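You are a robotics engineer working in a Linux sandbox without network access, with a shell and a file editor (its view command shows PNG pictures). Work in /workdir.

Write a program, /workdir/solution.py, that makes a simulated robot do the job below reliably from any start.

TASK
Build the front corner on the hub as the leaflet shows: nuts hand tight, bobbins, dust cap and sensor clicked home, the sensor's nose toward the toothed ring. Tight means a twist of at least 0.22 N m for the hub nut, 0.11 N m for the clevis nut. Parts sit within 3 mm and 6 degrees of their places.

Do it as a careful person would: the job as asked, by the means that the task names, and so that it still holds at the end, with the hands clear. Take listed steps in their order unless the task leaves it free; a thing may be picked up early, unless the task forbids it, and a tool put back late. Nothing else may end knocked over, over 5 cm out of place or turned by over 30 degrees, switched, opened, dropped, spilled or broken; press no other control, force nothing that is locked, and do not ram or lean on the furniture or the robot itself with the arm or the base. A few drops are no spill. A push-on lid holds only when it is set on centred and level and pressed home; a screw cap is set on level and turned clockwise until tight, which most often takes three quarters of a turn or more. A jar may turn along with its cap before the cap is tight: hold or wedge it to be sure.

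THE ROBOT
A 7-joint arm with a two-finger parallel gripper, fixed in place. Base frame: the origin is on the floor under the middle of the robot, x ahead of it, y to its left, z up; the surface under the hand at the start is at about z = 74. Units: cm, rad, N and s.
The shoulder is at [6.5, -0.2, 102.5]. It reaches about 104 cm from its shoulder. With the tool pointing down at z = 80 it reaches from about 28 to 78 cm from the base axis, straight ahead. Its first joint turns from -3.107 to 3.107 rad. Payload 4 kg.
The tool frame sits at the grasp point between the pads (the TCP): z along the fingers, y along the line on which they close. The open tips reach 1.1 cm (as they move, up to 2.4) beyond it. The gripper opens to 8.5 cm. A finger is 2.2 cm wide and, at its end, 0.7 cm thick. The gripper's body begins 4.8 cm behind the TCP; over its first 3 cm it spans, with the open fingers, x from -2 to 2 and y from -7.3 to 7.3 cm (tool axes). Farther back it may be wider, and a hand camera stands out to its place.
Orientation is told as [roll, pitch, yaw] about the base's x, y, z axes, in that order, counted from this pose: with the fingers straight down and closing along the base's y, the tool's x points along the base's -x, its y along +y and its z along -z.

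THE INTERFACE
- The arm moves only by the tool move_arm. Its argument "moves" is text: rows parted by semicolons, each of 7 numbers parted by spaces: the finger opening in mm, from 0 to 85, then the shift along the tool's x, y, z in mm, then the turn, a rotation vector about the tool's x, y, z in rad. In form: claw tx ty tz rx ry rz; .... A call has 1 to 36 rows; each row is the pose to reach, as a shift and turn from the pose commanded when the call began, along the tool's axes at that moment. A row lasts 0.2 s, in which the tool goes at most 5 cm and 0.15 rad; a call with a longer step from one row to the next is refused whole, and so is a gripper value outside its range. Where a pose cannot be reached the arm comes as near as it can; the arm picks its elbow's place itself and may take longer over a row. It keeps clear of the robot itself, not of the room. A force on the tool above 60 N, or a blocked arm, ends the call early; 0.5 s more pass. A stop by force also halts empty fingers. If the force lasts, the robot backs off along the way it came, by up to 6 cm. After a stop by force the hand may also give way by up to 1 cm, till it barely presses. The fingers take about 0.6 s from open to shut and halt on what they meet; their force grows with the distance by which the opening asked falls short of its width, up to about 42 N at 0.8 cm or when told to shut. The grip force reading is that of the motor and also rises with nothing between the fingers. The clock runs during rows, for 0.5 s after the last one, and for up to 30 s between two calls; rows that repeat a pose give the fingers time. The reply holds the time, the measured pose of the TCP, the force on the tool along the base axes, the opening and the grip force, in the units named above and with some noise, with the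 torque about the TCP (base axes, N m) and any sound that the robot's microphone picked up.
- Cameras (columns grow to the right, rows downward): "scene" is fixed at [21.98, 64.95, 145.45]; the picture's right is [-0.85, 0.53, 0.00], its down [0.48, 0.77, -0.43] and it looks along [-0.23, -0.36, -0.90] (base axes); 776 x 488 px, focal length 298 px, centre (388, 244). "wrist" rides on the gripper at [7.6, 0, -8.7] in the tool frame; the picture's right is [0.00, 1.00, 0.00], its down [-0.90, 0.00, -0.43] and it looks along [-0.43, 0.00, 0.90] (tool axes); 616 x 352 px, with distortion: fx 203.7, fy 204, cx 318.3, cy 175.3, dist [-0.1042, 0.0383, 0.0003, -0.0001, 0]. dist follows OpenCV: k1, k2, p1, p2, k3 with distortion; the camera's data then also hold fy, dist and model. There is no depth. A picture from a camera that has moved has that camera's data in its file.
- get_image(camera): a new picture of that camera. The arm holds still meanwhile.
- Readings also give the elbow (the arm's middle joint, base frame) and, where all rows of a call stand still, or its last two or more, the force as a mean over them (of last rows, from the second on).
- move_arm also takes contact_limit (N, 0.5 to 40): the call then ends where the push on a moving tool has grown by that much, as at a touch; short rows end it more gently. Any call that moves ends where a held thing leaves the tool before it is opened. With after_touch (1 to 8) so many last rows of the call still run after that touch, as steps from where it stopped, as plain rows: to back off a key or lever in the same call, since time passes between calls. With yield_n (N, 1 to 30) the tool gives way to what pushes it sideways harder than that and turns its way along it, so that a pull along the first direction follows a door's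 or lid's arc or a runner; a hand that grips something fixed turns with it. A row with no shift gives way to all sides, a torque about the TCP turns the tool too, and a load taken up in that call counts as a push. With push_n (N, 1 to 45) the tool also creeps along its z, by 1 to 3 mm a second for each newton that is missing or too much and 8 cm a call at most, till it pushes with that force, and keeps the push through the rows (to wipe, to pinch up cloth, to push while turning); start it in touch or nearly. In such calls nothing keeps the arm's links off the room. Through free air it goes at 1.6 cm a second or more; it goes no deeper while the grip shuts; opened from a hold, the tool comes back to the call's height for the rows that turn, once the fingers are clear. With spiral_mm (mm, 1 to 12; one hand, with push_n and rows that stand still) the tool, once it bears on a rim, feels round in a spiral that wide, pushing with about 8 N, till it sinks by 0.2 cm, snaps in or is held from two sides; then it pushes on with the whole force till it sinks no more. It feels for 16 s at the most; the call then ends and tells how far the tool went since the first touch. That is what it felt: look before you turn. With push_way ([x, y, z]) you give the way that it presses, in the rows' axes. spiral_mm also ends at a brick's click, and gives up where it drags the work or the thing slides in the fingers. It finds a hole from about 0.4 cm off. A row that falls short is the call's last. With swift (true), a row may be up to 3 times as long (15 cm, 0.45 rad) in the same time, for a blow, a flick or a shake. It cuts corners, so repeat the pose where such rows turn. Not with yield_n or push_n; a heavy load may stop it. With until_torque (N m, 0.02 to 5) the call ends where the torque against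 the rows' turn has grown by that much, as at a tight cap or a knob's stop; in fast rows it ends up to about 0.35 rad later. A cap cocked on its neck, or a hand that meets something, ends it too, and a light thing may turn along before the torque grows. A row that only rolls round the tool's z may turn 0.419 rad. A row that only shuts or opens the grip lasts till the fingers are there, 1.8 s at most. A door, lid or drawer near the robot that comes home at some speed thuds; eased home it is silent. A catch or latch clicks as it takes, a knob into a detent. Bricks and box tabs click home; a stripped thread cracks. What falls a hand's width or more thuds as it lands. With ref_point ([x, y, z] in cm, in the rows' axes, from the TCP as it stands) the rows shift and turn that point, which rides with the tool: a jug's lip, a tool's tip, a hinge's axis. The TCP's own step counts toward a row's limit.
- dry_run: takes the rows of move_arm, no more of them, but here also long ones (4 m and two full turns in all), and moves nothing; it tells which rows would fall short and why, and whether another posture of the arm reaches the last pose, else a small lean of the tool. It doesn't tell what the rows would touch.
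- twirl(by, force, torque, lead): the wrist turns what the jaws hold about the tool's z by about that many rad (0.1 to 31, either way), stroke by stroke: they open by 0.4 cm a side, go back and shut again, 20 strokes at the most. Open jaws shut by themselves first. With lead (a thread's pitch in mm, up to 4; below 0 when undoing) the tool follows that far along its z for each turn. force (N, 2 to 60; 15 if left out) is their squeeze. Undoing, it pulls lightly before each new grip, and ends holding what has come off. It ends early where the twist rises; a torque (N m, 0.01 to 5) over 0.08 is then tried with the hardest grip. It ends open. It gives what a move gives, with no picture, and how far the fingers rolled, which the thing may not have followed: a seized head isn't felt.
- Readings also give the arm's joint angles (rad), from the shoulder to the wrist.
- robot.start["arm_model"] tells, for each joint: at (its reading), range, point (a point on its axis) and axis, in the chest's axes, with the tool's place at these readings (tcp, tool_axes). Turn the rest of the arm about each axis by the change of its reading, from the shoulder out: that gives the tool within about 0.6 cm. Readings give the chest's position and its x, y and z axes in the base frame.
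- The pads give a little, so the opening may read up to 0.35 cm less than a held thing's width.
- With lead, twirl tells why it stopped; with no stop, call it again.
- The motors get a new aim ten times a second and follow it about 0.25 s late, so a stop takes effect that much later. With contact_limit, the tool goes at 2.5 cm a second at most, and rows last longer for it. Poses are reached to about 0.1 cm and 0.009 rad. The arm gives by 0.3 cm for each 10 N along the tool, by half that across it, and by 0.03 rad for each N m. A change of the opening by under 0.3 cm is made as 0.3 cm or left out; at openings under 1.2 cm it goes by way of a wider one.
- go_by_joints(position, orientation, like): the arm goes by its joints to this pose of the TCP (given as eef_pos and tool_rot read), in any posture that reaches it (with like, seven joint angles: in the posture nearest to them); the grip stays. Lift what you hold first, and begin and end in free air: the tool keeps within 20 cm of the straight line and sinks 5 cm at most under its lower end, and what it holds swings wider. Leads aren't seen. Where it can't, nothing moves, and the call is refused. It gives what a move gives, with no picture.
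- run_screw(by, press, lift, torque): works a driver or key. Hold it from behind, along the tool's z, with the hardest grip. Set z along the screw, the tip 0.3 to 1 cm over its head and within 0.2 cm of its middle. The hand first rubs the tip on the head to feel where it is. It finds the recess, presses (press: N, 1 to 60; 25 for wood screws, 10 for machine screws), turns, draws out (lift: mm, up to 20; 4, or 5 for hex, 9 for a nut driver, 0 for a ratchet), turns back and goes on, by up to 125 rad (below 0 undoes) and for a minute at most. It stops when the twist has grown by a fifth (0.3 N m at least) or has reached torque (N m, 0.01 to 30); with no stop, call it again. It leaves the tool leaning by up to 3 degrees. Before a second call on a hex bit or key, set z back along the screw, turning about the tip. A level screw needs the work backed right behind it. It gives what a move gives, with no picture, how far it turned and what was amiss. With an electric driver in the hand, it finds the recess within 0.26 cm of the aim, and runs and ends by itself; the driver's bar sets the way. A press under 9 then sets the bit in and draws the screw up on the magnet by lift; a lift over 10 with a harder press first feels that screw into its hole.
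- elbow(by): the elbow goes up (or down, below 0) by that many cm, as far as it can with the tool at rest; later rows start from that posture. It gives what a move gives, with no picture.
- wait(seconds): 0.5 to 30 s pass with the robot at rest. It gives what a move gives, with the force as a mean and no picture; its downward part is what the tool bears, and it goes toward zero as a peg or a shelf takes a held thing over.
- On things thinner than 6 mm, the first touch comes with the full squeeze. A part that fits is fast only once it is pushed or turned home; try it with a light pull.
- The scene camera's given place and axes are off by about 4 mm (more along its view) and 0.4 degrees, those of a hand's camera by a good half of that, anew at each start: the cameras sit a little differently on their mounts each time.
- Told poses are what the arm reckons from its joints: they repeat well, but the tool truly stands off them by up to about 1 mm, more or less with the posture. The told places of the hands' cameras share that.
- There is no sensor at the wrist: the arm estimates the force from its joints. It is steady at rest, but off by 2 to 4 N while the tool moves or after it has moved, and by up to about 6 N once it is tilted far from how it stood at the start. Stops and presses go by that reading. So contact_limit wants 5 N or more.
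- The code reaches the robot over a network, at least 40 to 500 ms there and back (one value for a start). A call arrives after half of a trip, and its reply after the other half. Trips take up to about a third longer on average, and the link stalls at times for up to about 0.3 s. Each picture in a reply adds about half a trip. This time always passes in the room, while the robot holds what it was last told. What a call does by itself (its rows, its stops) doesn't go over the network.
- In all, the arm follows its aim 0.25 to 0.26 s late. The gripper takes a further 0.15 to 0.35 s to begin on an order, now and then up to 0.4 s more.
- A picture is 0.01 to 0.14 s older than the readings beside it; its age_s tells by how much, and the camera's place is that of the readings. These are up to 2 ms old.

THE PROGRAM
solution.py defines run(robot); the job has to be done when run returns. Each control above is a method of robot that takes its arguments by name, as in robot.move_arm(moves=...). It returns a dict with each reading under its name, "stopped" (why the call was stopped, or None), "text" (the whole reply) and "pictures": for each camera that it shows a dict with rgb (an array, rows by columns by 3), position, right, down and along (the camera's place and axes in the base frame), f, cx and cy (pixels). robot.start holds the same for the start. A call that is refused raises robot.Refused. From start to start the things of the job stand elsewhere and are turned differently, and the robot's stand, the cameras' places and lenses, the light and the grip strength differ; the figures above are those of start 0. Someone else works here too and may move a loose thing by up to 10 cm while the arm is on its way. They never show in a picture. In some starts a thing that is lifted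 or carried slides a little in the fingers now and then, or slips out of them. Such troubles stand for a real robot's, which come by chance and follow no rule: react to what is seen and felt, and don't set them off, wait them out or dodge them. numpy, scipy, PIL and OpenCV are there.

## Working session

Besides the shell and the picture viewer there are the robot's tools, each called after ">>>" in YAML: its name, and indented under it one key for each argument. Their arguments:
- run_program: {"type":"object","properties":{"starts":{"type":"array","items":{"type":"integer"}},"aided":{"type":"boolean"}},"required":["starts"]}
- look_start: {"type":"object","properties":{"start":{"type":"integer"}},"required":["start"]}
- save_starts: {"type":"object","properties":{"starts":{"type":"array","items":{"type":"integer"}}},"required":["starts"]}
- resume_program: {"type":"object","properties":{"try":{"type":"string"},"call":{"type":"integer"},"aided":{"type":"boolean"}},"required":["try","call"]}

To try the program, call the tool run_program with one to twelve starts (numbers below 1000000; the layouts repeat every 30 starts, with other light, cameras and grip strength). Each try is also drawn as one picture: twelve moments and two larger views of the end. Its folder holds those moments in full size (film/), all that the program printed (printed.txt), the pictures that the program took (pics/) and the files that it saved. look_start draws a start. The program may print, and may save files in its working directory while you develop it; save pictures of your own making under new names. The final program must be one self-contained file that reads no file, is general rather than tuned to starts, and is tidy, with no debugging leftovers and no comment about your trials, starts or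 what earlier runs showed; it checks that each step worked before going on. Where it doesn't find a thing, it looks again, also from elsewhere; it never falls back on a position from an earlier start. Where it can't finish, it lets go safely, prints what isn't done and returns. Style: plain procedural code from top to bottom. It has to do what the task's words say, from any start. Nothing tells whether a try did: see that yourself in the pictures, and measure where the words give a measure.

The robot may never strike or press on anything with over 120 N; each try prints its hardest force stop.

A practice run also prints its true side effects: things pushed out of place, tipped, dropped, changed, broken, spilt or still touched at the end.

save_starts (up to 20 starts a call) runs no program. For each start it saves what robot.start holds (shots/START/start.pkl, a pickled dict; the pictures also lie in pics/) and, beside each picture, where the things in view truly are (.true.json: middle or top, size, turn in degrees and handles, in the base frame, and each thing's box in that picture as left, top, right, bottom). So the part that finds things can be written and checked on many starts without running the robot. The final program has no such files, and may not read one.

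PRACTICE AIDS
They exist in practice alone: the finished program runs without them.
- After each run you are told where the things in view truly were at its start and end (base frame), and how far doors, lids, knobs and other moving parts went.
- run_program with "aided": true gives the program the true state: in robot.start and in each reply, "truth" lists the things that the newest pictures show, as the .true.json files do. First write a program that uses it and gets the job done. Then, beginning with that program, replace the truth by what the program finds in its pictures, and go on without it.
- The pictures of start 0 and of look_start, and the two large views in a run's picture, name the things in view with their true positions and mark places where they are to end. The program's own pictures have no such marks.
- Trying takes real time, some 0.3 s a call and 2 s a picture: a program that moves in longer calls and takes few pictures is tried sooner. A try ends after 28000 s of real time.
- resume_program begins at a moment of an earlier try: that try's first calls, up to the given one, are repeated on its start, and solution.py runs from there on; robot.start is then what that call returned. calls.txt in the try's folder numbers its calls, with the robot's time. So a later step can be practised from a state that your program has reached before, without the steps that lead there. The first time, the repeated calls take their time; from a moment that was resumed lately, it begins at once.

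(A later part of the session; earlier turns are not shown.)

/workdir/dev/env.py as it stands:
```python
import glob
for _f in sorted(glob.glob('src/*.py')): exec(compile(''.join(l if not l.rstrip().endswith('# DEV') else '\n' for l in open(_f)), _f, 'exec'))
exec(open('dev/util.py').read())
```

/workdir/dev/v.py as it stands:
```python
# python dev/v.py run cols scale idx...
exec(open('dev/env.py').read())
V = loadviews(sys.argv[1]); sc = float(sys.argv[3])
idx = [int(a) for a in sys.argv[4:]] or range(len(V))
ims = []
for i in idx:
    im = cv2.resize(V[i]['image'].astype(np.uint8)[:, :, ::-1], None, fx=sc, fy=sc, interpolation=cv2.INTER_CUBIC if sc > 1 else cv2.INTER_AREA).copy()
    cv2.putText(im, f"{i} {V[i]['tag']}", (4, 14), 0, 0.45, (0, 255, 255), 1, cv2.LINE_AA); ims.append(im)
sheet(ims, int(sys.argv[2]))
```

View /workdir/view/a.jpg

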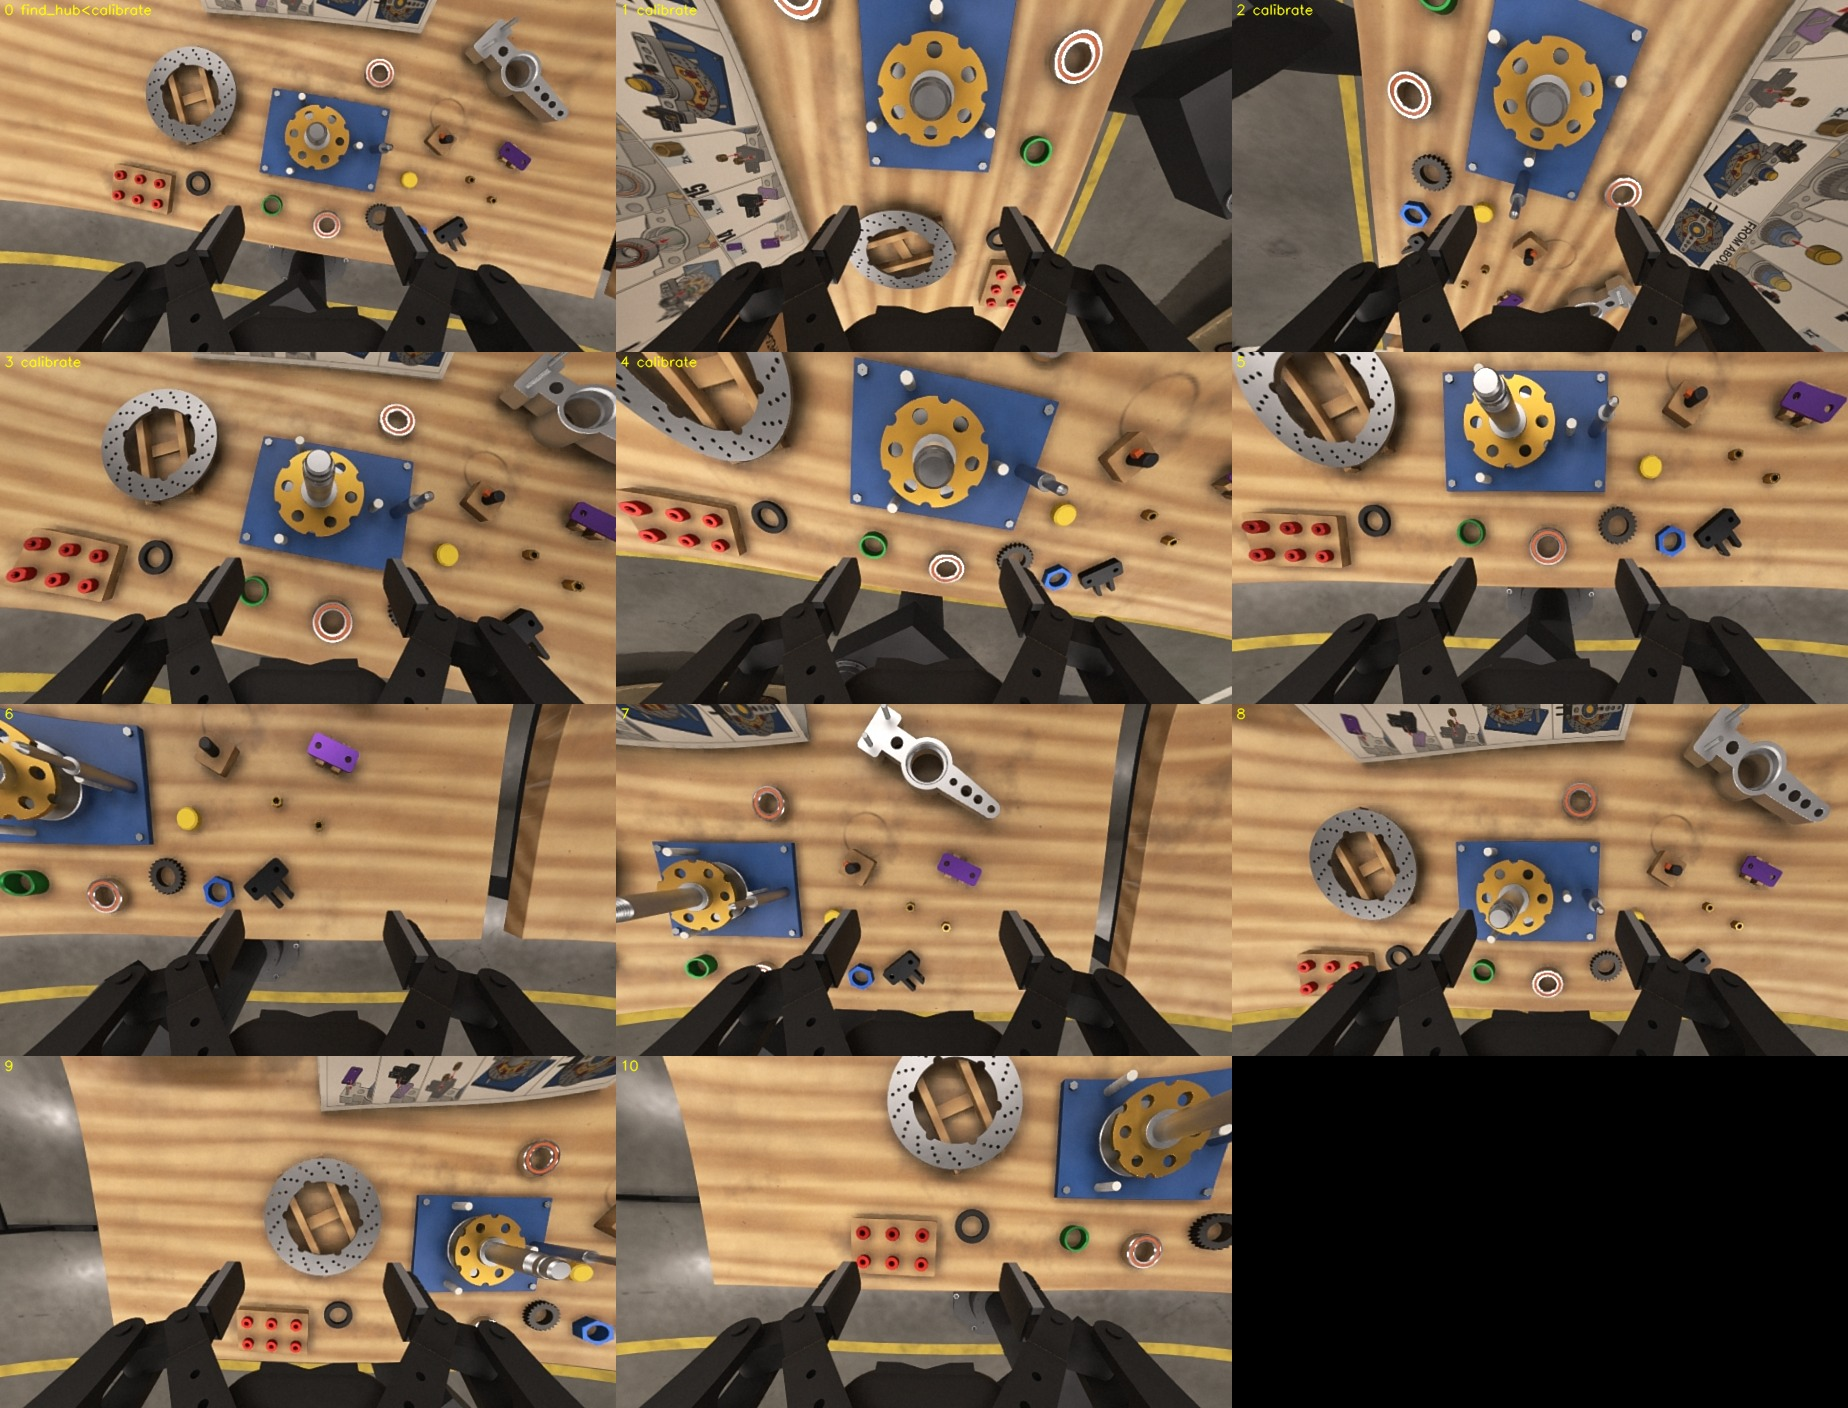

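>>> run_program:
  starts: [8,9,10,11,23,24,25,27,28,29,3,5]

```text
start 8: the program ran to its end; ended at 47 s after 23 calls; force stops 0; side effects: none; picture: runs/009_start8/film.png
truly, at the start (base frame, cm): floating brake disc middle [25.0, 72.5, 75.8], turned -37.0 degrees; seal ring middle [15.7, 50.4, 74.4], turned -38.0 degrees; wheel bearing middle [27.9, 38.5, 74.6], turned -179.0 degrees; bearing spacer middle [54.9, 35.6, 74.7], turned 114.0 degrees; front upright middle [82.9, 38.7, 76.9], turned -13.0 degrees; wheel bearing middle [50.6, 59.4, 74.6], turned -31.0 degrees; toothed speed ring middle [39.2, 27.4, 74.5], turned 48.0 degrees; camber shim middle [61.5, 18.1, 75.3], turned 25.0 degrees; ball joint clevis middle [70.7, 28.6, 74.6], turned 157.0 degrees; drive bobbin middle [4.1, 63.1, 75.4], turned -56.0 degrees; drive bobbin middle [6.4, 59.6, 75.4], turned -56.0 degrees; drive bobbin middle [8.7, 56.1, 75.4], turned -56.0 degrees; drive bobbin middle [7.6, 65.4, 75.4], turned -56.0 degrees; drive bobbin middle [9.9, 61.9, 75.4], turned -56.0 degrees; drive bobbin middle [12.2, 58.4, 75.4], turned -56.0 degrees; hub nut middle [43.9, 21.1, 74.6], turned 133.0 degrees
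truly, at the end (base frame, cm): floating brake disc middle [25.0, 72.5, 75.8], turned -37.0 degrees; seal ring middle [15.7, 50.4, 74.4], turned -38.0 degrees; wheel bearing middle [27.9, 38.5, 74.6], turned -179.0 degrees; bearing spacer middle [54.9, 35.6, 74.7], turned 114.0 degrees; front upright middle [82.9, 38.7, 76.9], turned -13.0 degrees; wheel bearing middle [50.6, 59.4, 74.6], turned -31.0 degrees; toothed speed ring middle [39.2, 27.4, 74.5], turned 48.0 degrees; camber shim middle [61.5, 18.1, 75.3], turned 25.0 degrees; ball joint clevis middle [70.7, 28.6, 74.6], turned 157.0 degrees; drive bobbin middle [4.1, 63.1, 75.4], turned -56.0 degrees; drive bobbin middle [6.4, 59.6, 75.4], turned -56.0 degrees; drive bobbin middle [8.7, 56.1, 75.4], turned -56.0 degrees; drive bobbin middle [7.6, 65.4, 75.4], turned -56.0 degrees; drive bobbin middle [9.9, 61.9, 75.4], turned -56.0 degrees; drive bobbin middle [12.2, 58.4, 75.4], turned -56.0 degrees; hub nut middle [43.9, 21.1, 74.6], turned 133.0 degrees
hub [409.83 480.75 740.04] -44.75 mount [-2.1  -0.02  2.55 -2.31  3.63 -1.18]

start 9: the program ran to its end; ended at 45 s after 23 calls; force stops 0; side effects: none; picture: runs/009_start9/film.png
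truly, at the start (base frame, cm): floating brake disc middle [54.4, 36.7, 75.8], turned -88.0 degrees; seal ring middle [50.2, 21.9, 74.4], turned -115.0 degrees; wheel bearing middle [35.0, 17.1, 74.6], turned -85.0 degrees; bearing spacer middle [54.1, -12.4, 74.7], turned -156.0 degrees; front upright middle [70.4, -25.4, 76.9], turned 15.0 degrees; wheel bearing middle [37.7, 4.6, 74.6], turned 36.0 degrees; toothed speed ring middle [38.3, -6.8, 74.5], turned -90.0 degrees; camber shim middle [48.5, -30.4, 75.3], turned 12.0 degrees; ball joint clevis middle [44.0, -45.7, 74.6], turned -54.0 degrees; drive bobbin middle [35.9, 44.2, 75.4], turned -87.0 degrees; drive bobbin middle [36.1, 40.0, 75.4], turned -87.0 degrees; drive bobbin middle [36.3, 35.8, 75.4], turned -87.0 degrees; drive bobbin middle [40.1, 44.4, 75.4], turned -87.0 degrees; drive bobbin middle [40.3, 40.2, 75.4], turned -87.0 degrees; drive bobbin middle [40.5, 36.0, 75.4], turned -87.0 degrees; hub nut middle [43.1, -23.1, 74.6], turned -90.0 degrees
truly, at the end (base frame, cm): floating brake disc middle [54.4, 36.7, 75.8], turned -88.0 degrees; seal ring middle [50.2, 21.9, 74.4], turned -115.0 degrees; wheel bearing middle [35.0, 17.1, 74.6], turned -85.0 degrees; bearing spacer middle [54.1, -12.4, 74.7], turned -156.0 degrees; front upright middle [70.4, -25.4, 76.9], turned 15.0 degrees; wheel bearing middle [37.7, 4.6, 74.6], turned 36.0 degrees; toothed speed ring middle [38.3, -6.8, 74.5], turned -90.0 degrees; camber shim middle [48.5, -30.4, 75.3], turned 12.0 degrees; ball joint clevis middle [44.0, -45.7, 74.6], turned -54.0 degrees; drive bobbin middle [35.9, 44.2, 75.4], turned -87.0 degrees; drive bobbin middle [36.1, 40.0, 75.4], turned -87.0 degrees; drive bobbin middle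 [36.3, 35.8, 75.4], turned -87.0 degrees; drive bobbin middle [40.1, 44.4, 75.4], turned -87.0 degrees; drive bobbin middle [40.3, 40.2, 75.4], turned -87.0 degrees; drive bobbin middle [40.5, 36.0, 75.4], turned -87.0 degrees; hub nut middle [43.1, -23.1, 74.6], turned -90.0 degrees
hub [530.13  49.51 740.01] -89.97 mount [-0.08 -0.48 -3.09  0.53  0.74 -3.69]

start 10: the program ran to its end; ended at 50 s after 23 calls; force stops 0; side effects: none; picture: runs/009_start10/film.png
truly, at the start (base frame, cm): floating brake disc middle [26.3, 72.8, 75.8], turned -55.0 degrees; seal ring middle [21.6, 53.2, 74.4], turned -80.0 degrees; wheel bearing middle [37.4, 60.4, 74.6], turned -110.0 degrees; bearing spacer middle [52.5, 20.6, 74.7], turned -16.0 degrees; front upright middle [75.6, 37.7, 76.9], turned 127.0 degrees; wheel bearing middle [48.3, 69.2, 74.6], turned 115.0 degrees; toothed speed ring middle [46.3, 29.2, 74.5], turned -72.0 degrees; camber shim middle [71.5, 13.7, 75.3], turned 43.0 degrees; ball joint clevis middle [59.6, 14.9, 74.6], turned 108.0 degrees; drive bobbin middle [6.7, 64.1, 75.4], turned -41.0 degrees; drive bobbin middle [9.9, 61.3, 75.4], turned -41.0 degrees; drive bobbin middle [13.0, 58.5, 75.4], turned -41.0 degrees; drive bobbin middle [9.5, 67.2, 75.4], turned -41.0 degrees; drive bobbin middle [12.7, 64.4, 75.4], turned -41.0 degrees; drive bobbin middle [15.8, 61.7, 75.4], turned -41.0 degrees; hub nut middle [65.5, 24.9, 74.6], turned -14.0 degrees
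truly, at the end (base frame, cm): floating brake disc middle [26.3, 72.8, 75.8], turned -55.0 degrees; seal ring middle [21.6, 53.2, 74.4], turned -80.0 degrees; wheel bearing middle [37.4, 60.4, 74.6], turned -110.0 degrees; bearing spacer middle [52.5, 20.6, 74.7], turned -16.0 degrees; front upright middle [75.6, 37.7, 76.9], turned 127.0 degrees; wheel bearing middle [48.3, 69.2, 74.6], turned 115.0 degrees; toothed speed ring middle [46.3, 29.2, 74.5], turned -72.0 degrees; camber shim middle [71.5, 13.7, 75.3], turned 43.0 degrees; ball joint clevis middle [59.6, 14.9, 74.6], turned 108.0 degrees; drive bobbin middle [6.7, 64.1, 75.4], turned -41.0 degrees; drive bobbin middle [9.9, 61.3, 75.4], turned -41.0 degrees; drive bobbin middle [13.0, 58.5, 75.4], turned -41.0 degrees; drive bobbin middle [9.5, 67.2, 75.4], turned -41.0 degrees; drive bobbin middle [12.7, 64.4, 75.4], turned -41.0 degrees; drive bobbin middle [15.8, 61.7, 75.4], turned -41.0 degrees; hub nut middle [65.5, 24.9, 74.6], turned -14.0 degrees
hub [481.28 480.22 740.49] -45.08 mount [-0.85  0.69  0.98  5.1   2.73 -1.66]

start 11: the program ran to its end; ended at 43 s after 23 calls; force stops 0; side effects: none; picture: runs/009_start11/film.png
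truly, at the start (base frame, cm): floating brake disc middle [31.6, 71.3, 75.8], turned -56.0 degrees; seal ring middle [25.4, 53.1, 74.4], turned -30.0 degrees; wheel bearing middle [42.4, 57.7, 74.6], turned 73.0 degrees; bearing spacer middle [33.9, 44.9, 74.7], turned -77.0 degrees; front upright middle [86.0, 30.8, 76.9], turned -124.0 degrees; wheel bearing middle [37.7, 35.5, 74.6], turned -57.0 degrees; toothed speed ring middle [46.5, 27.2, 74.5], turned -5.0 degrees; camber shim middle [74.3, 15.1, 75.3], turned 32.0 degrees; ball joint clevis middle [63.8, 7.6, 74.6], turned -45.0 degrees; drive bobbin middle [11.9, 61.9, 75.4], turned -49.0 degrees; drive bobbin middle [14.6, 58.7, 75.4], turned -49.0 degrees; drive bobbin middle [17.4, 55.5, 75.4], turned -49.0 degrees; drive bobbin middle [15.1, 64.6, 75.4], turned -49.0 degrees; drive bobbin middle [17.8, 61.4, 75.4], turned -49.0 degrees; drive bobbin middle [20.5, 58.2, 75.4], turned -49.0 degrees; hub nut middle [50.8, 19.8, 74.6], turned 40.0 degrees
truly, at the end (base frame, cm): floating brake disc middle [31.6, 71.3, 75.8], turned -56.0 degrees; seal ring middle [25.4, 53.1, 74.4], turned -30.0 degrees; wheel bearing middle [42.4, 57.7, 74.6], turned 73.0 degrees; bearing spacer middle [33.9, 44.9, 74.7], turned -77.0 degrees; front upright middle [86.0, 30.8, 76.9], turned -124.0 degrees; wheel bearing middle [37.7, 35.5, 74.6], turned -57.0 degrees; toothed speed ring middle [46.5, 27.2, 74.5], turned -5.0 degrees; camber shim middle [74.3, 15.1, 75.3], turned 32.0 degrees; ball joint clevis middle [63.8, 7.6, 74.6], turned -45.0 degrees; drive bobbin middle [11.9, 61.9, 75.4], turned -49.0 degrees; drive bobbin middle [14.6, 58.7, 75.4], turned -49.0 degrees; drive bobbin middle [17.4, 55.5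, 75.4], turned -49.0 degrees; drive bobbin middle [15.1, 64.6, 75.4], turned -49.0 degrees; drive bobbin middle [17.8, 61.4, 75.4], turned -49.0 degrees; drive bobbin middle [20.5, 58.2, 75.4], turned -49.0 degrees; hub nut middle [50.8, 19.8, 74.6], turned 40.0 degrees
hub [516.27 446.45 741.08] -44.73 mount [-1.56 -0.63  1.02  1.39 -1.44 -2.19]

start 23: the program ran to its end; ended at 43 s after 23 calls; force stops 0; side effects: none; picture: runs/009_start23/film.png
truly, at the start (base frame, cm): floating brake disc middle [57.7, 38.0, 75.8], turned -91.0 degrees; seal ring middle [40.5, 20.0, 74.4], turned -97.0 degrees; wheel bearing middle [52.3, 23.1, 74.6], turned 146.0 degrees; bearing spacer middle [37.7, 6.5, 74.7], turned -180.0 degrees; front upright middle [63.2, -26.4, 76.9], turned -112.0 degrees; wheel bearing middle [65.6, 6.8, 74.6], turned -121.0 degrees; toothed speed ring middle [38.6, -10.7, 74.5], turned -105.0 degrees; camber shim middle [47.2, -30.0, 75.3], turned 17.0 degrees; ball joint clevis middle [45.1, -42.8, 74.6], turned 140.0 degrees; drive bobbin middle [38.0, 45.1, 75.4], turned -89.0 degrees; drive bobbin middle [38.1, 40.9, 75.4], turned -89.0 degrees; drive bobbin middle [38.1, 36.7, 75.4], turned -89.0 degrees; drive bobbin middle [42.2, 45.2, 75.4], turned -89.0 degrees; drive bobbin middle [42.3, 41.0, 75.4], turned -89.0 degrees; drive bobbin middle [42.3, 36.8, 75.4], turned -89.0 degrees; hub nut middle [39.5, -24.8, 74.6], turned -144.0 degrees
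truly, at the end (base frame, cm): floating brake disc middle [57.7, 38.0, 75.8], turned -91.0 degrees; seal ring middle [40.5, 20.0, 74.4], turned -97.0 degrees; wheel bearing middle [52.3, 23.1, 74.6], turned 146.0 degrees; bearing spacer middle [37.7, 6.5, 74.7], turned -180.0 degrees; front upright middle [63.2, -26.4, 76.9], turned -112.0 degrees; wheel bearing middle [65.6, 6.8, 74.6], turned -121.0 degrees; toothed speed ring middle [38.6, -10.7, 74.5], turned -105.0 degrees; camber shim middle [47.2, -30.0, 75.3], turned 17.0 degrees; ball joint clevis middle [45.1, -42.8, 74.6], turned 140.0 degrees; drive bobbin middle [38.0, 45.1, 75.4], turned -89.0 degrees; drive bobbin middle [38.1, 40.9, 75.4], turned -89.0 degrees; drive bobbin middle [38.1, 36.7, 75.4], turned -89.0 degrees; drive bobbin middle [42.2, 45.2, 75.4], turned -89.0 degrees; drive bobbin middle [42.3, 41.0, 75.4], turned -89.0 degrees; drive bobbin middle [42.3, 36.8, 75.4], turned -89.0 degrees; hub nut middle [39.5, -24.8, 74.6], turned -144.0 degrees
hub [530.43  50.79 740.82] -89.84 mount [ 0.71  0.29 -1.07  3.71  2.76  1.27]

start 24: the program ran to its end; ended at 44 s after 23 calls; force stops 0; side effects: none; picture: runs/009_start24/film.png
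truly, at the start (base frame, cm): floating brake disc middle [20.8, 73.2, 75.8], turned -47.0 degrees; seal ring middle [24.5, 54.1, 74.4], turned -53.0 degrees; wheel bearing middle [38.6, 66.4, 74.6], turned -78.0 degrees; bearing spacer middle [52.1, 55.8, 74.7], turned -99.0 degrees; front upright middle [78.0, 35.2, 76.9], turned -5.0 degrees; wheel bearing middle [30.3, 59.6, 74.6], turned 122.0 degrees; toothed speed ring middle [43.1, 24.9, 74.5], turned 136.0 degrees; camber shim middle [70.6, 20.5, 75.3], turned 40.0 degrees; ball joint clevis middle [75.9, 11.8, 74.6], turned 12.0 degrees; drive bobbin middle [3.9, 62.5, 75.4], turned -52.0 degrees; drive bobbin middle [6.5, 59.2, 75.4], turned -52.0 degrees; drive bobbin middle [9.1, 55.9, 75.4], turned -52.0 degrees; drive bobbin middle [7.2, 65.1, 75.4], turned -52.0 degrees; drive bobbin middle [9.8, 61.8, 75.4], turned -52.0 degrees; drive bobbin middle [12.4, 58.5, 75.4], turned -52.0 degrees; hub nut middle [50.7, 21.2, 74.6], turned -12.0 degrees
truly, at the end (base frame, cm): floating brake disc middle [20.8, 73.2, 75.8], turned -47.0 degrees; seal ring middle [24.5, 54.1, 74.4], turned -53.0 degrees; wheel bearing middle [38.6, 66.4, 74.6], turned -78.0 degrees; bearing spacer middle [52.1, 55.8, 74.7], turned -99.0 degrees; front upright middle [78.0, 35.2, 76.9], turned -5.0 degrees; wheel bearing middle [30.3, 59.6, 74.6], turned 122.0 degrees; toothed speed ring middle [43.1, 24.9, 74.5], turned 136.0 degrees; camber shim middle [70.6, 20.5, 75.3], turned 40.0 degrees; ball joint clevis middle [75.9, 11.8, 74.6], turned 12.0 degrees; drive bobbin middle [3.9, 62.5, 75.4], turned -52.0 degrees; drive bobbin middle [6.5, 59.2, 75.4], turned -52.0 degrees; drive bobbin middle [9.1, 55.9, 75.4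], turned -52.0 degrees; drive bobbin middle [7.2, 65.1, 75.4], turned -52.0 degrees; drive bobbin middle [9.8, 61.8, 75.4], turned -52.0 degrees; drive bobbin middle [12.4, 58.5, 75.4], turned -52.0 degrees; hub nut middle [50.7, 21.2, 74.6], turned -12.0 degrees
hub [410.49 480.75 740.44] -44.9 mount [-1.    0.29 -3.99 -1.09  2.99 -1.54]

start 25: the program ran to its end; ended at 43 s after 23 calls; force stops 0; side effects: none; picture: runs/009_start25/film.png
truly, at the start (base frame, cm): floating brake disc middle [54.4, 37.7, 75.8], turned -91.0 degrees; seal ring middle [42.6, 23.5, 74.4], turned -99.0 degrees; wheel bearing middle [51.7, 22.4, 74.6], turned 177.0 degrees; bearing spacer middle [66.3, 4.5, 74.7], turned -141.0 degrees; front upright middle [71.0, -32.1, 76.9], turned 76.0 degrees; wheel bearing middle [63.2, 17.9, 74.6], turned 92.0 degrees; toothed speed ring middle [36.9, -1.4, 74.5], turned 6.0 degrees; camber shim middle [53.6, -36.4, 75.3], turned -17.0 degrees; ball joint clevis middle [39.3, -26.9, 74.6], turned -50.0 degrees; drive bobbin middle [34.5, 40.6, 75.4], turned -84.0 degrees; drive bobbin middle [35.0, 36.4, 75.4], turned -84.0 degrees; drive bobbin middle [35.4, 32.3, 75.4], turned -84.0 degrees; drive bobbin middle [38.7, 41.1, 75.4], turned -84.0 degrees; drive bobbin middle [39.1, 36.9, 75.4], turned -84.0 degrees; drive bobbin middle [39.6, 32.7, 75.4], turned -84.0 degrees; hub nut middle [37.3, -11.4, 74.6], turned -67.0 degrees
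truly, at the end (base frame, cm): floating brake disc middle [54.4, 37.7, 75.8], turned -91.0 degrees; seal ring middle [42.6, 23.5, 74.4], turned -99.0 degrees; wheel bearing middle [51.7, 22.4, 74.6], turned 177.0 degrees; bearing spacer middle [66.3, 4.5, 74.7], turned -141.0 degrees; front upright middle [71.0, -32.1, 76.9], turned 76.0 degrees; wheel bearing middle [63.2, 17.9, 74.6], turned 92.0 degrees; toothed speed ring middle [36.9, -1.4, 74.5], turned 6.0 degrees; camber shim middle [53.6, -36.4, 75.3], turned -17.0 degrees; ball joint clevis middle [39.3, -26.9, 74.6], turned -50.0 degrees; drive bobbin middle [34.5, 40.6, 75.4], turned -84.0 degrees; drive bobbin middle [35.0, 36.4, 75.4], turned -84.0 degrees; drive bobbin middle [35.4, 32.3, 75.4], turned -84.0 degrees; drive bobbin middle [38.7, 41.1, 75.4], turned -84.0 degrees; drive bobbin middle [39.1, 36.9, 75.4], turned -84.0 degrees; drive bobbin middle [39.6, 32.7, 75.4], turned -84.0 degrees; hub nut middle [37.3, -11.4, 74.6], turned -67.0 degrees
hub [529.27  49.74 740.33] -89.8 mount [-0.57  0.33 -3.1   5.66  1.61 -3.97]

start 27: the program ran to its end; ended at 42 s after 23 calls; force stops 0; side effects: none; picture: runs/009_start27/film.png
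truly, at the start (base frame, cm): floating brake disc middle [69.4, 22.7, 75.8], turned -89.0 degrees; seal ring middle [49.6, 17.9, 74.4], turned -121.0 degrees; wheel bearing middle [46.4, 10.1, 74.6], turned -88.0 degrees; bearing spacer middle [40.3, 0.2, 74.7], turned 16.0 degrees; front upright middle [75.0, -35.8, 76.9], turned 114.0 degrees; wheel bearing middle [50.4, -1.5, 74.6], turned 24.0 degrees; toothed speed ring middle [46.1, -15.5, 74.5], turned -104.0 degrees; camber shim middle [58.6, -40.0, 75.3], turned -3.0 degrees; ball joint clevis middle [75.1, -16.5, 74.6], turned -169.0 degrees; drive bobbin middle [47.1, 36.8, 75.4], turned -87.0 degrees; drive bobbin middle [47.3, 32.6, 75.4], turned -87.0 degrees; drive bobbin middle [47.6, 28.5, 75.4], turned -87.0 degrees; drive bobbin middle [51.3, 37.1, 75.4], turned -87.0 degrees; drive bobbin middle [51.5, 32.9, 75.4], turned -87.0 degrees; drive bobbin middle [51.8, 28.7, 75.4], turned -87.0 degrees; hub nut middle [45.9, -28.7, 74.6], turned 45.0 degrees
truly, at the end (base frame, cm): floating brake disc middle [69.4, 22.7, 75.8], turned -89.0 degrees; seal ring middle [49.6, 17.9, 74.4], turned -121.0 degrees; wheel bearing middle [46.4, 10.1, 74.6], turned -88.0 degrees; bearing spacer middle [40.3, 0.2, 74.7], turned 16.0 degrees; front upright middle [75.0, -35.8, 76.9], turned 114.0 degrees; wheel bearing middle [50.4, -1.5, 74.6], turned 24.0 degrees; toothed speed ring middle [46.1, -15.5, 74.5], turned -104.0 degrees; camber shim middle [58.6, -40.0, 75.3], turned -3.0 degrees; ball joint clevis middle [75.1, -16.5, 74.6], turned -169.0 degrees; drive bobbin middle [47.1, 36.8, 75.4], turned -87.0 degrees; drive bobbin middle [47.3, 32.6, 75.4], turned -87.0 degrees; drive bobbin middle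 [47.6, 28.5, 75.4], turned -87.0 degrees; drive bobbin middle [51.3, 37.1, 75.4], turned -87.0 degrees; drive bobbin middle [51.5, 32.9, 75.4], turned -87.0 degrees; drive bobbin middle [51.8, 28.7, 75.4], turned -87.0 degrees; hub nut middle [45.9, -28.7, 74.6], turned 45.0 degrees
hub [629.96  -0.68 740.45] -89.97 mount [-0.93 -3.22 -6.85  2.38 -0.55 -1.16]

start 28: the program ran to its end; ended at 51 s after 23 calls; force stops 0; side effects: none; picture: runs/009_start28/film.png
truly, at the start (base frame, cm): floating brake disc middle [28.5, 65.6, 75.8], turned -35.0 degrees; seal ring middle [21.9, 50.0, 74.4], turned -22.0 degrees; wheel bearing middle [34.6, 33.5, 74.6], turned -59.0 degrees; bearing spacer middle [44.0, 26.4, 74.7], turned -36.0 degrees; front upright middle [79.4, 21.7, 76.9], turned 105.0 degrees; wheel bearing middle [35.0, 47.4, 74.6], turned -164.0 degrees; toothed speed ring middle [50.2, 20.4, 74.5], turned 9.0 degrees; camber shim middle [72.6, 9.3, 75.3], turned 49.0 degrees; ball joint clevis middle [70.6, -5.4, 74.6], turned 180.0 degrees; drive bobbin middle [6.9, 56.8, 75.4], turned -34.0 degrees; drive bobbin middle [10.3, 54.5, 75.4], turned -34.0 degrees; drive bobbin middle [13.8, 52.2, 75.4], turned -34.0 degrees; drive bobbin middle [9.2, 60.3, 75.4], turned -34.0 degrees; drive bobbin middle [12.7, 58.0, 75.4], turned -34.0 degrees; drive bobbin middle [16.2, 55.7, 75.4], turned -34.0 degrees; hub nut middle [55.4, 12.6, 74.6], turned -21.0 degrees
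truly, at the end (base frame, cm): floating brake disc middle [28.5, 65.6, 75.8], turned -35.0 degrees; seal ring middle [21.9, 50.0, 74.4], turned -22.0 degrees; wheel bearing middle [34.6, 33.5, 74.6], turned -59.0 degrees; bearing spacer middle [44.0, 26.4, 74.7], turned -36.0 degrees; front upright middle [79.4, 21.7, 76.9], turned 105.0 degrees; wheel bearing middle [35.0, 47.4, 74.6], turned -164.0 degrees; toothed speed ring middle [50.2, 20.4, 74.5], turned 9.0 degrees; camber shim middle [72.6, 9.3, 75.3], turned 49.0 degrees; ball joint clevis middle [70.6, -5.4, 74.6], turned 180.0 degrees; drive bobbin middle [6.9, 56.8, 75.4], turned -34.0 degrees; drive bobbin middle [10.3, 54.5, 75.4], turned -34.0 degrees; drive bobbin middle [13.8, 52.2, 75.4], turned -34.0 degrees; drive bobbin middle [9.2, 60.3, 75.4], turned -34.0 degrees; drive bobbin middle [12.7, 58.0, 75.4], turned -34.0 degrees; drive bobbin middle [16.2, 55.7, 75.4], turned -34.0 degrees; hub nut middle [55.4, 12.6, 74.6], turned -21.0 degrees
hub [481.75 410.32 740.63] -44.82 mount [-0.54  1.66  3.12 -0.21  4.5   1.09]

start 29: the program ran to its end; ended at 48 s after 23 calls; force stops 0; side effects: none; picture: runs/009_start29/film.png
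truly, at the start (base frame, cm): floating brake disc middle [71.2, 41.9, 75.8], turned -84.0 degrees; seal ring middle [58.6, 27.0, 74.4], turned 72.0 degrees; wheel bearing middle [70.6, 26.1, 74.6], turned -56.0 degrees; bearing spacer middle [54.5, 5.0, 74.7], turned 121.0 degrees; front upright middle [79.6, -16.8, 76.9], turned 80.0 degrees; wheel bearing middle [83.1, 29.9, 74.6], turned -172.0 degrees; toothed speed ring middle [50.5, -4.1, 74.5], turned -109.0 degrees; camber shim middle [68.9, -31.1, 75.3], turned -16.0 degrees; ball joint clevis middle [53.3, -21.3, 74.6], turned -22.0 degrees; drive bobbin middle [51.6, 46.2, 75.4], turned -104.0 degrees; drive bobbin middle [50.6, 42.1, 75.4], turned -104.0 degrees; drive bobbin middle [49.6, 38.0, 75.4], turned -104.0 degrees; drive bobbin middle [55.7, 45.2, 75.4], turned -104.0 degrees; drive bobbin middle [54.7, 41.1, 75.4], turned -104.0 degrees; drive bobbin middle [53.7, 37.0, 75.4], turned -104.0 degrees; hub nut middle [54.0, -11.4, 74.6], turned -94.0 degrees
truly, at the end (base frame, cm): floating brake disc middle [71.2, 41.9, 75.8], turned -84.0 degrees; seal ring middle [58.6, 27.0, 74.4], turned 72.0 degrees; wheel bearing middle [70.6, 26.1, 74.6], turned -56.0 degrees; bearing spacer middle [54.5, 5.0, 74.7], turned 121.0 degrees; front upright middle [79.6, -16.8, 76.9], turned 80.0 degrees; wheel bearing middle [83.1, 29.9, 74.6], turned -172.0 degrees; toothed speed ring middle [50.5, -4.1, 74.5], turned -109.0 degrees; camber shim middle [68.9, -31.1, 75.3], turned -16.0 degrees; ball joint clevis middle [53.3, -21.3, 74.6], turned -22.0 degrees; drive bobbin middle [51.6, 46.2, 75.4], turned -104.0 degrees; drive bobbin middle [50.6, 42.1, 75.4], turned -104.0 degrees; drive bobbin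 middle [49.6, 38.0, 75.4], turned -104.0 degrees; drive bobbin middle [55.7, 45.2, 75.4], turned -104.0 degrees; drive bobbin middle [54.7, 41.1, 75.4], turned -104.0 degrees; drive bobbin middle [53.7, 37.0, 75.4], turned -104.0 degrees; hub nut middle [54.0, -11.4, 74.6], turned -94.0 degrees
hub [679.33 100.16 739.82] -89.93 mount [-0.01 -0.81 -3.77  4.84 -1.44 -3.34]

start 3: the program ran to its end; ended at 47 s after 23 calls; force stops 0; side effects: none; picture: runs/009_start3/film.png
truly, at the start (base frame, cm): floating brake disc middle [16.5, 63.0, 75.8], turned -52.0 degrees; seal ring middle [10.1, 42.6, 74.4], turned -31.0 degrees; wheel bearing middle [27.7, 51.8, 74.6], turned -127.0 degrees; bearing spacer middle [18.8, 35.2, 74.7], turned -57.0 degrees; front upright middle [72.8, 16.4, 76.9], turned -2.0 degrees; wheel bearing middle [24.4, 28.5, 74.6], turned -171.0 degrees; toothed speed ring middle [36.3, 15.1, 74.5], turned -28.0 degrees; camber shim middle [49.8, 5.1, 75.3], turned 75.0 degrees; ball joint clevis middle [58.8, -7.2, 74.6], turned -141.0 degrees; hub nut middle [51.4, 17.4, 74.6], turned -39.0 degrees; dust cap middle [31.1, 23.0, 74.7], turned -44.0 degrees; speed sensor middle [57.0, 27.3, 76.3], turned -55.0 degrees; clevis nut middle [59.0, 6.9, 74.5], turned -63.0 degrees; clevis nut middle [64.8, 0.3, 74.5], turned -23.0 degrees; sensor rest middle [57.2, 27.0, 74.8], turned -55.0 degrees; shim rest middle [49.8, 5.1, 74.6], turned -15.0 degrees
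truly, at the end (base frame, cm): floating brake disc middle [16.5, 63.0, 75.8], turned -52.0 degrees; seal ring middle [10.1, 42.6, 74.4], turned -31.0 degrees; wheel bearing middle [27.7, 51.8, 74.6], turned -127.0 degrees; bearing spacer middle [18.8, 35.2, 74.7], turned -57.0 degrees; front upright middle [72.8, 16.4, 76.9], turned -2.0 degrees; wheel bearing middle [24.4, 28.5, 74.6], turned -171.0 degrees; toothed speed ring middle [36.3, 15.1, 74.5], turned -28.0 degrees; camber shim middle [49.8, 5.1, 75.3], turned 75.0 degrees; ball joint clevis middle [58.8, -7.2, 74.6], turned -141.0 degrees; drive bobbin middle [-1.9, 55.6, 75.4], turned -69.0 degrees; drive bobbin middle [-0.4, 51.7, 75.4], turned -69.0 degrees; drive bobbin middle [1.1, 47.8, 75.4], turned -69.0 degrees; drive bobbin middle [2.0, 57.2, 75.4], turned -69.0 degrees; drive bobbin middle [3.5, 53.3, 75.4], turned -69.0 degrees; drive bobbin middle [5.0, 49.4, 75.4], turned -69.0 degrees; hub nut middle [51.4, 17.4, 74.6], turned -39.0 degrees
hub [375.04 374.85 740.37] -44.97 mount [-2.21  1.84  0.16  2.47  0.13  0.59]

start 5: the program ran to its end; ended at 50 s after 23 calls; force stops 0; side effects: none; picture: runs/009_start5/film.png
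truly, at the start (base frame, cm): floating brake disc middle [23.9, 66.8, 75.8], turned -45.0 degrees; seal ring middle [20.3, 42.9, 74.4], turned -31.0 degrees; wheel bearing middle [35.8, 56.2, 74.6], turned 131.0 degrees; bearing spacer middle [48.9, 48.6, 74.7], turned 34.0 degrees; front upright middle [75.2, 21.3, 76.9], turned 134.0 degrees; wheel bearing middle [26.1, 35.7, 74.6], turned -111.0 degrees; toothed speed ring middle [33.6, 27.6, 74.5], turned -23.0 degrees; camber shim middle [65.3, 11.0, 75.3], turned 21.0 degrees; ball joint clevis middle [67.5, -0.5, 74.6], turned -63.0 degrees; drive bobbin middle [12.9, 50.2, 75.4], turned -64.0 degrees; hub nut middle [46.9, 13.6, 74.6], turned -56.0 degrees; dust cap middle [49.1, 23.4, 74.7], turned -8.0 degrees; speed sensor middle [57.5, 19.5, 76.3], turned -62.0 degrees; clevis nut middle [58.0, -2.5, 74.5], turned -109.0 degrees; clevis nut middle [65.0, 19.5, 74.5], turned -68.0 degrees
truly, at the end (base frame, cm): floating brake disc middle [23.9, 66.8, 75.8], turned -45.0 degrees; seal ring middle [20.3, 42.9, 74.4], turned -31.0 degrees; wheel bearing middle [35.8, 56.2, 74.6], turned 131.0 degrees; bearing spacer middle [48.9, 48.6, 74.7], turned 34.0 degrees; front upright middle [75.2, 21.3, 76.9], turned 134.0 degrees; wheel bearing middle [26.1, 35.7, 74.6], turned -111.0 degrees; toothed speed ring middle [33.6, 27.6, 74.5], turned -23.0 degrees; camber shim middle [65.3, 11.0, 75.3], turned 21.0 degrees; ball joint clevis middle [67.5, -0.5, 74.6], turned -63.0 degrees; drive bobbin middle [5.5, 56.0, 75.4], turned -64.0 degrees; drive bobbin middle [7.3, 52.2, 75.4], turned -64.0 degrees; drive bobbin middle [9.2, 48.4, 75.4], turned -64.0 degrees; drive bobbin middle [9.3, 57.8, 75.4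], turned -64.0 degrees; drive bobbin middle [11.1, 54.0, 75.4], turned -64.0 degrees; drive bobbin middle [12.9, 50.2, 75.4], turned -64.0 degrees; hub nut middle [46.9, 13.6, 74.6], turned -56.0 degrees
hub [407.65 410.57 736.43] -44.97 mount [-1.12  1.31  1.65  1.7   0.79 -5.63]
```

```bash
cd /workdir; grep -h '^hub' runs/009_*/log.txt; cut -c1-200 runs/009_start5/log.txt | head -14; python3 dev/v.py 009_start5 3 1 0 1 2 3 4 5
```

```text
hub [481.28 480.22 740.49] -45.08 mount [-0.85  0.69  0.98  5.1   2.73 -1.66] [0.87 0.84 0.9  0.86 0.87]
hub [516.27 446.45 741.08] -44.73 mount [-1.56 -0.63  1.02  1.39 -1.44 -2.19] [0.87 0.84 0.91 0.87 0.88]
hub [530.43  50.79 740.82] -89.84 mount [ 0.71  0.29 -1.07  3.71  2.76  1.27] [0.88 0.84 0.89 0.85 0.87]
hub [410.49 480.75 740.44] -44.9 mount [-1.    0.29 -3.99 -1.09  2.99 -1.54] [0.88 0.84 0.91 0.86 0.87]
hub [529.27  49.74 740.33] -89.8 mount [-0.57  0.33 -3.1   5.66  1.61 -3.97] [0.87 0.84 0.9  0.86 0.87]
hub [629.96  -0.68 740.45] -89.97 mount [-0.93 -3.22 -6.85  2.38 -0.55 -1.16] [0.88 0.84 0.87 0.87 0.88]
hub [481.75 410.32 740.63] -44.82 mount [-0.54  1.66  3.12 -0.21  4.5   1.09] [0.88 0.84 0.92 0.86 0.87]
hub [679.33 100.16 739.82] -89.93 mount [-0.01 -0.81 -3.77  4.84 -1.44 -3.34] [0.88 0.84 0.89 0.85 0.87]
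hub [375.04 374.85 740.37] -44.97 mount [-2.21  1.84  0.16  2.47  0.13  0.59] [0.88 0.83 0.92 0.86 0.87]
hub [407.65 410.57 736.43] -44.97 mount [-1.12  1.31  1.65  1.7   0.79 -5.63] [0.88 0.84 0.91 0.86 0.86]
hub [409.83 480.75 740.04] -44.75 mount [-2.1  -0.02  2.55 -2.31  3.63 -1.18] [0.88 0.84 0.92 0.86 0.87]
hub [530.13  49.51 740.01] -89.97 mount [-0.08 -0.48 -3.09  0.53  0.74 -3.69] [0.88 0.84 0.91 0.86 0.87]
  #0 t=0.0  p=[ 376.5   -1.9 1134.4] w=-3.14 F=[0.0, 0.0, 0.0] M=[0.0, 0.0, 0.0] o=8.51 g=0.0 q3=-1.257 
  #1 t=8.8 take_posture<find_hub<calibrate p=[ 351.7  351.9 1032.7] w=0.00 F=[1.9, 0.4, 0.5] M=[-0.06, 0.28, 0.07] o=8.51 g=0.1 q3=-0.051 
  #2 picture 0 find_hub<calibrate
  #3 t=14.1 move<calibrate p=[368.8 455.8 915.5] w=-1.81 F=[2.5, -0.5, 0.6] M=[0.08, 0.36, 0.04] o=8.51 g=0.1 q3=0.258 mean force: [2.38, -0.32, 0.54]
  #4 picture 1 calibrate
  #5 t=19.6 move<calibrate p=[444.5 391.5 915.5] w=1.20 F=[3.0, 0.0, -0.2] M=[-0.11, 0.56, -0.06] o=8.51 g=0.1 q3=-0.445 
  #6 t=21.8 move<calibrate p=[459.8 378.3 915.2] w=1.80 F=[2.6, 0.4, -0.3] M=[-0.06, 0.33, 0.03] o=8.51 g=0.1 q3=-0.581 mean force: [2.69, 0.39, -0.21]
  #7 picture 2 calibrate
  #8 t=27.2 move<calibrate p=[351.1 343.2 915.7] w=-0.01 F=[1.5, 0.1, 0.0] M=[-0.04, 0.21, 0.19] o=8.51 g=0.1 q3=0.016 mean force: [1.59, -0.35, 0.16]
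  #9 picture 3 calibrate
  #10 t=30.0 move<calibrate p=[376.  372.1 915. ] w=-0.00 F=[2.2, -0.2, 0.0] M=[-0.03, 0.32, -0.01] o=8.51 g=0.1 q3=0.087 mean force: [2.63, -0.08, 0.15]
  #11 picture 4 calibrate
hub [407.65 410.57 736.43] -44.97 mount [-1.12  1.31  1.65  1.7   0.79 -5.63] [0.88 0.84 0.91 0.86 0.86]
  #12 t=33.2 move p=[  49.4 -136.6  195.1] w=0.01 F=[1.8, 1.7, -0.3] M=[-0.2, 0.33, 0.02] o=8.51 g=0.1 q3=0.099 mean force: [1.64, 1.55, -0.57]
```

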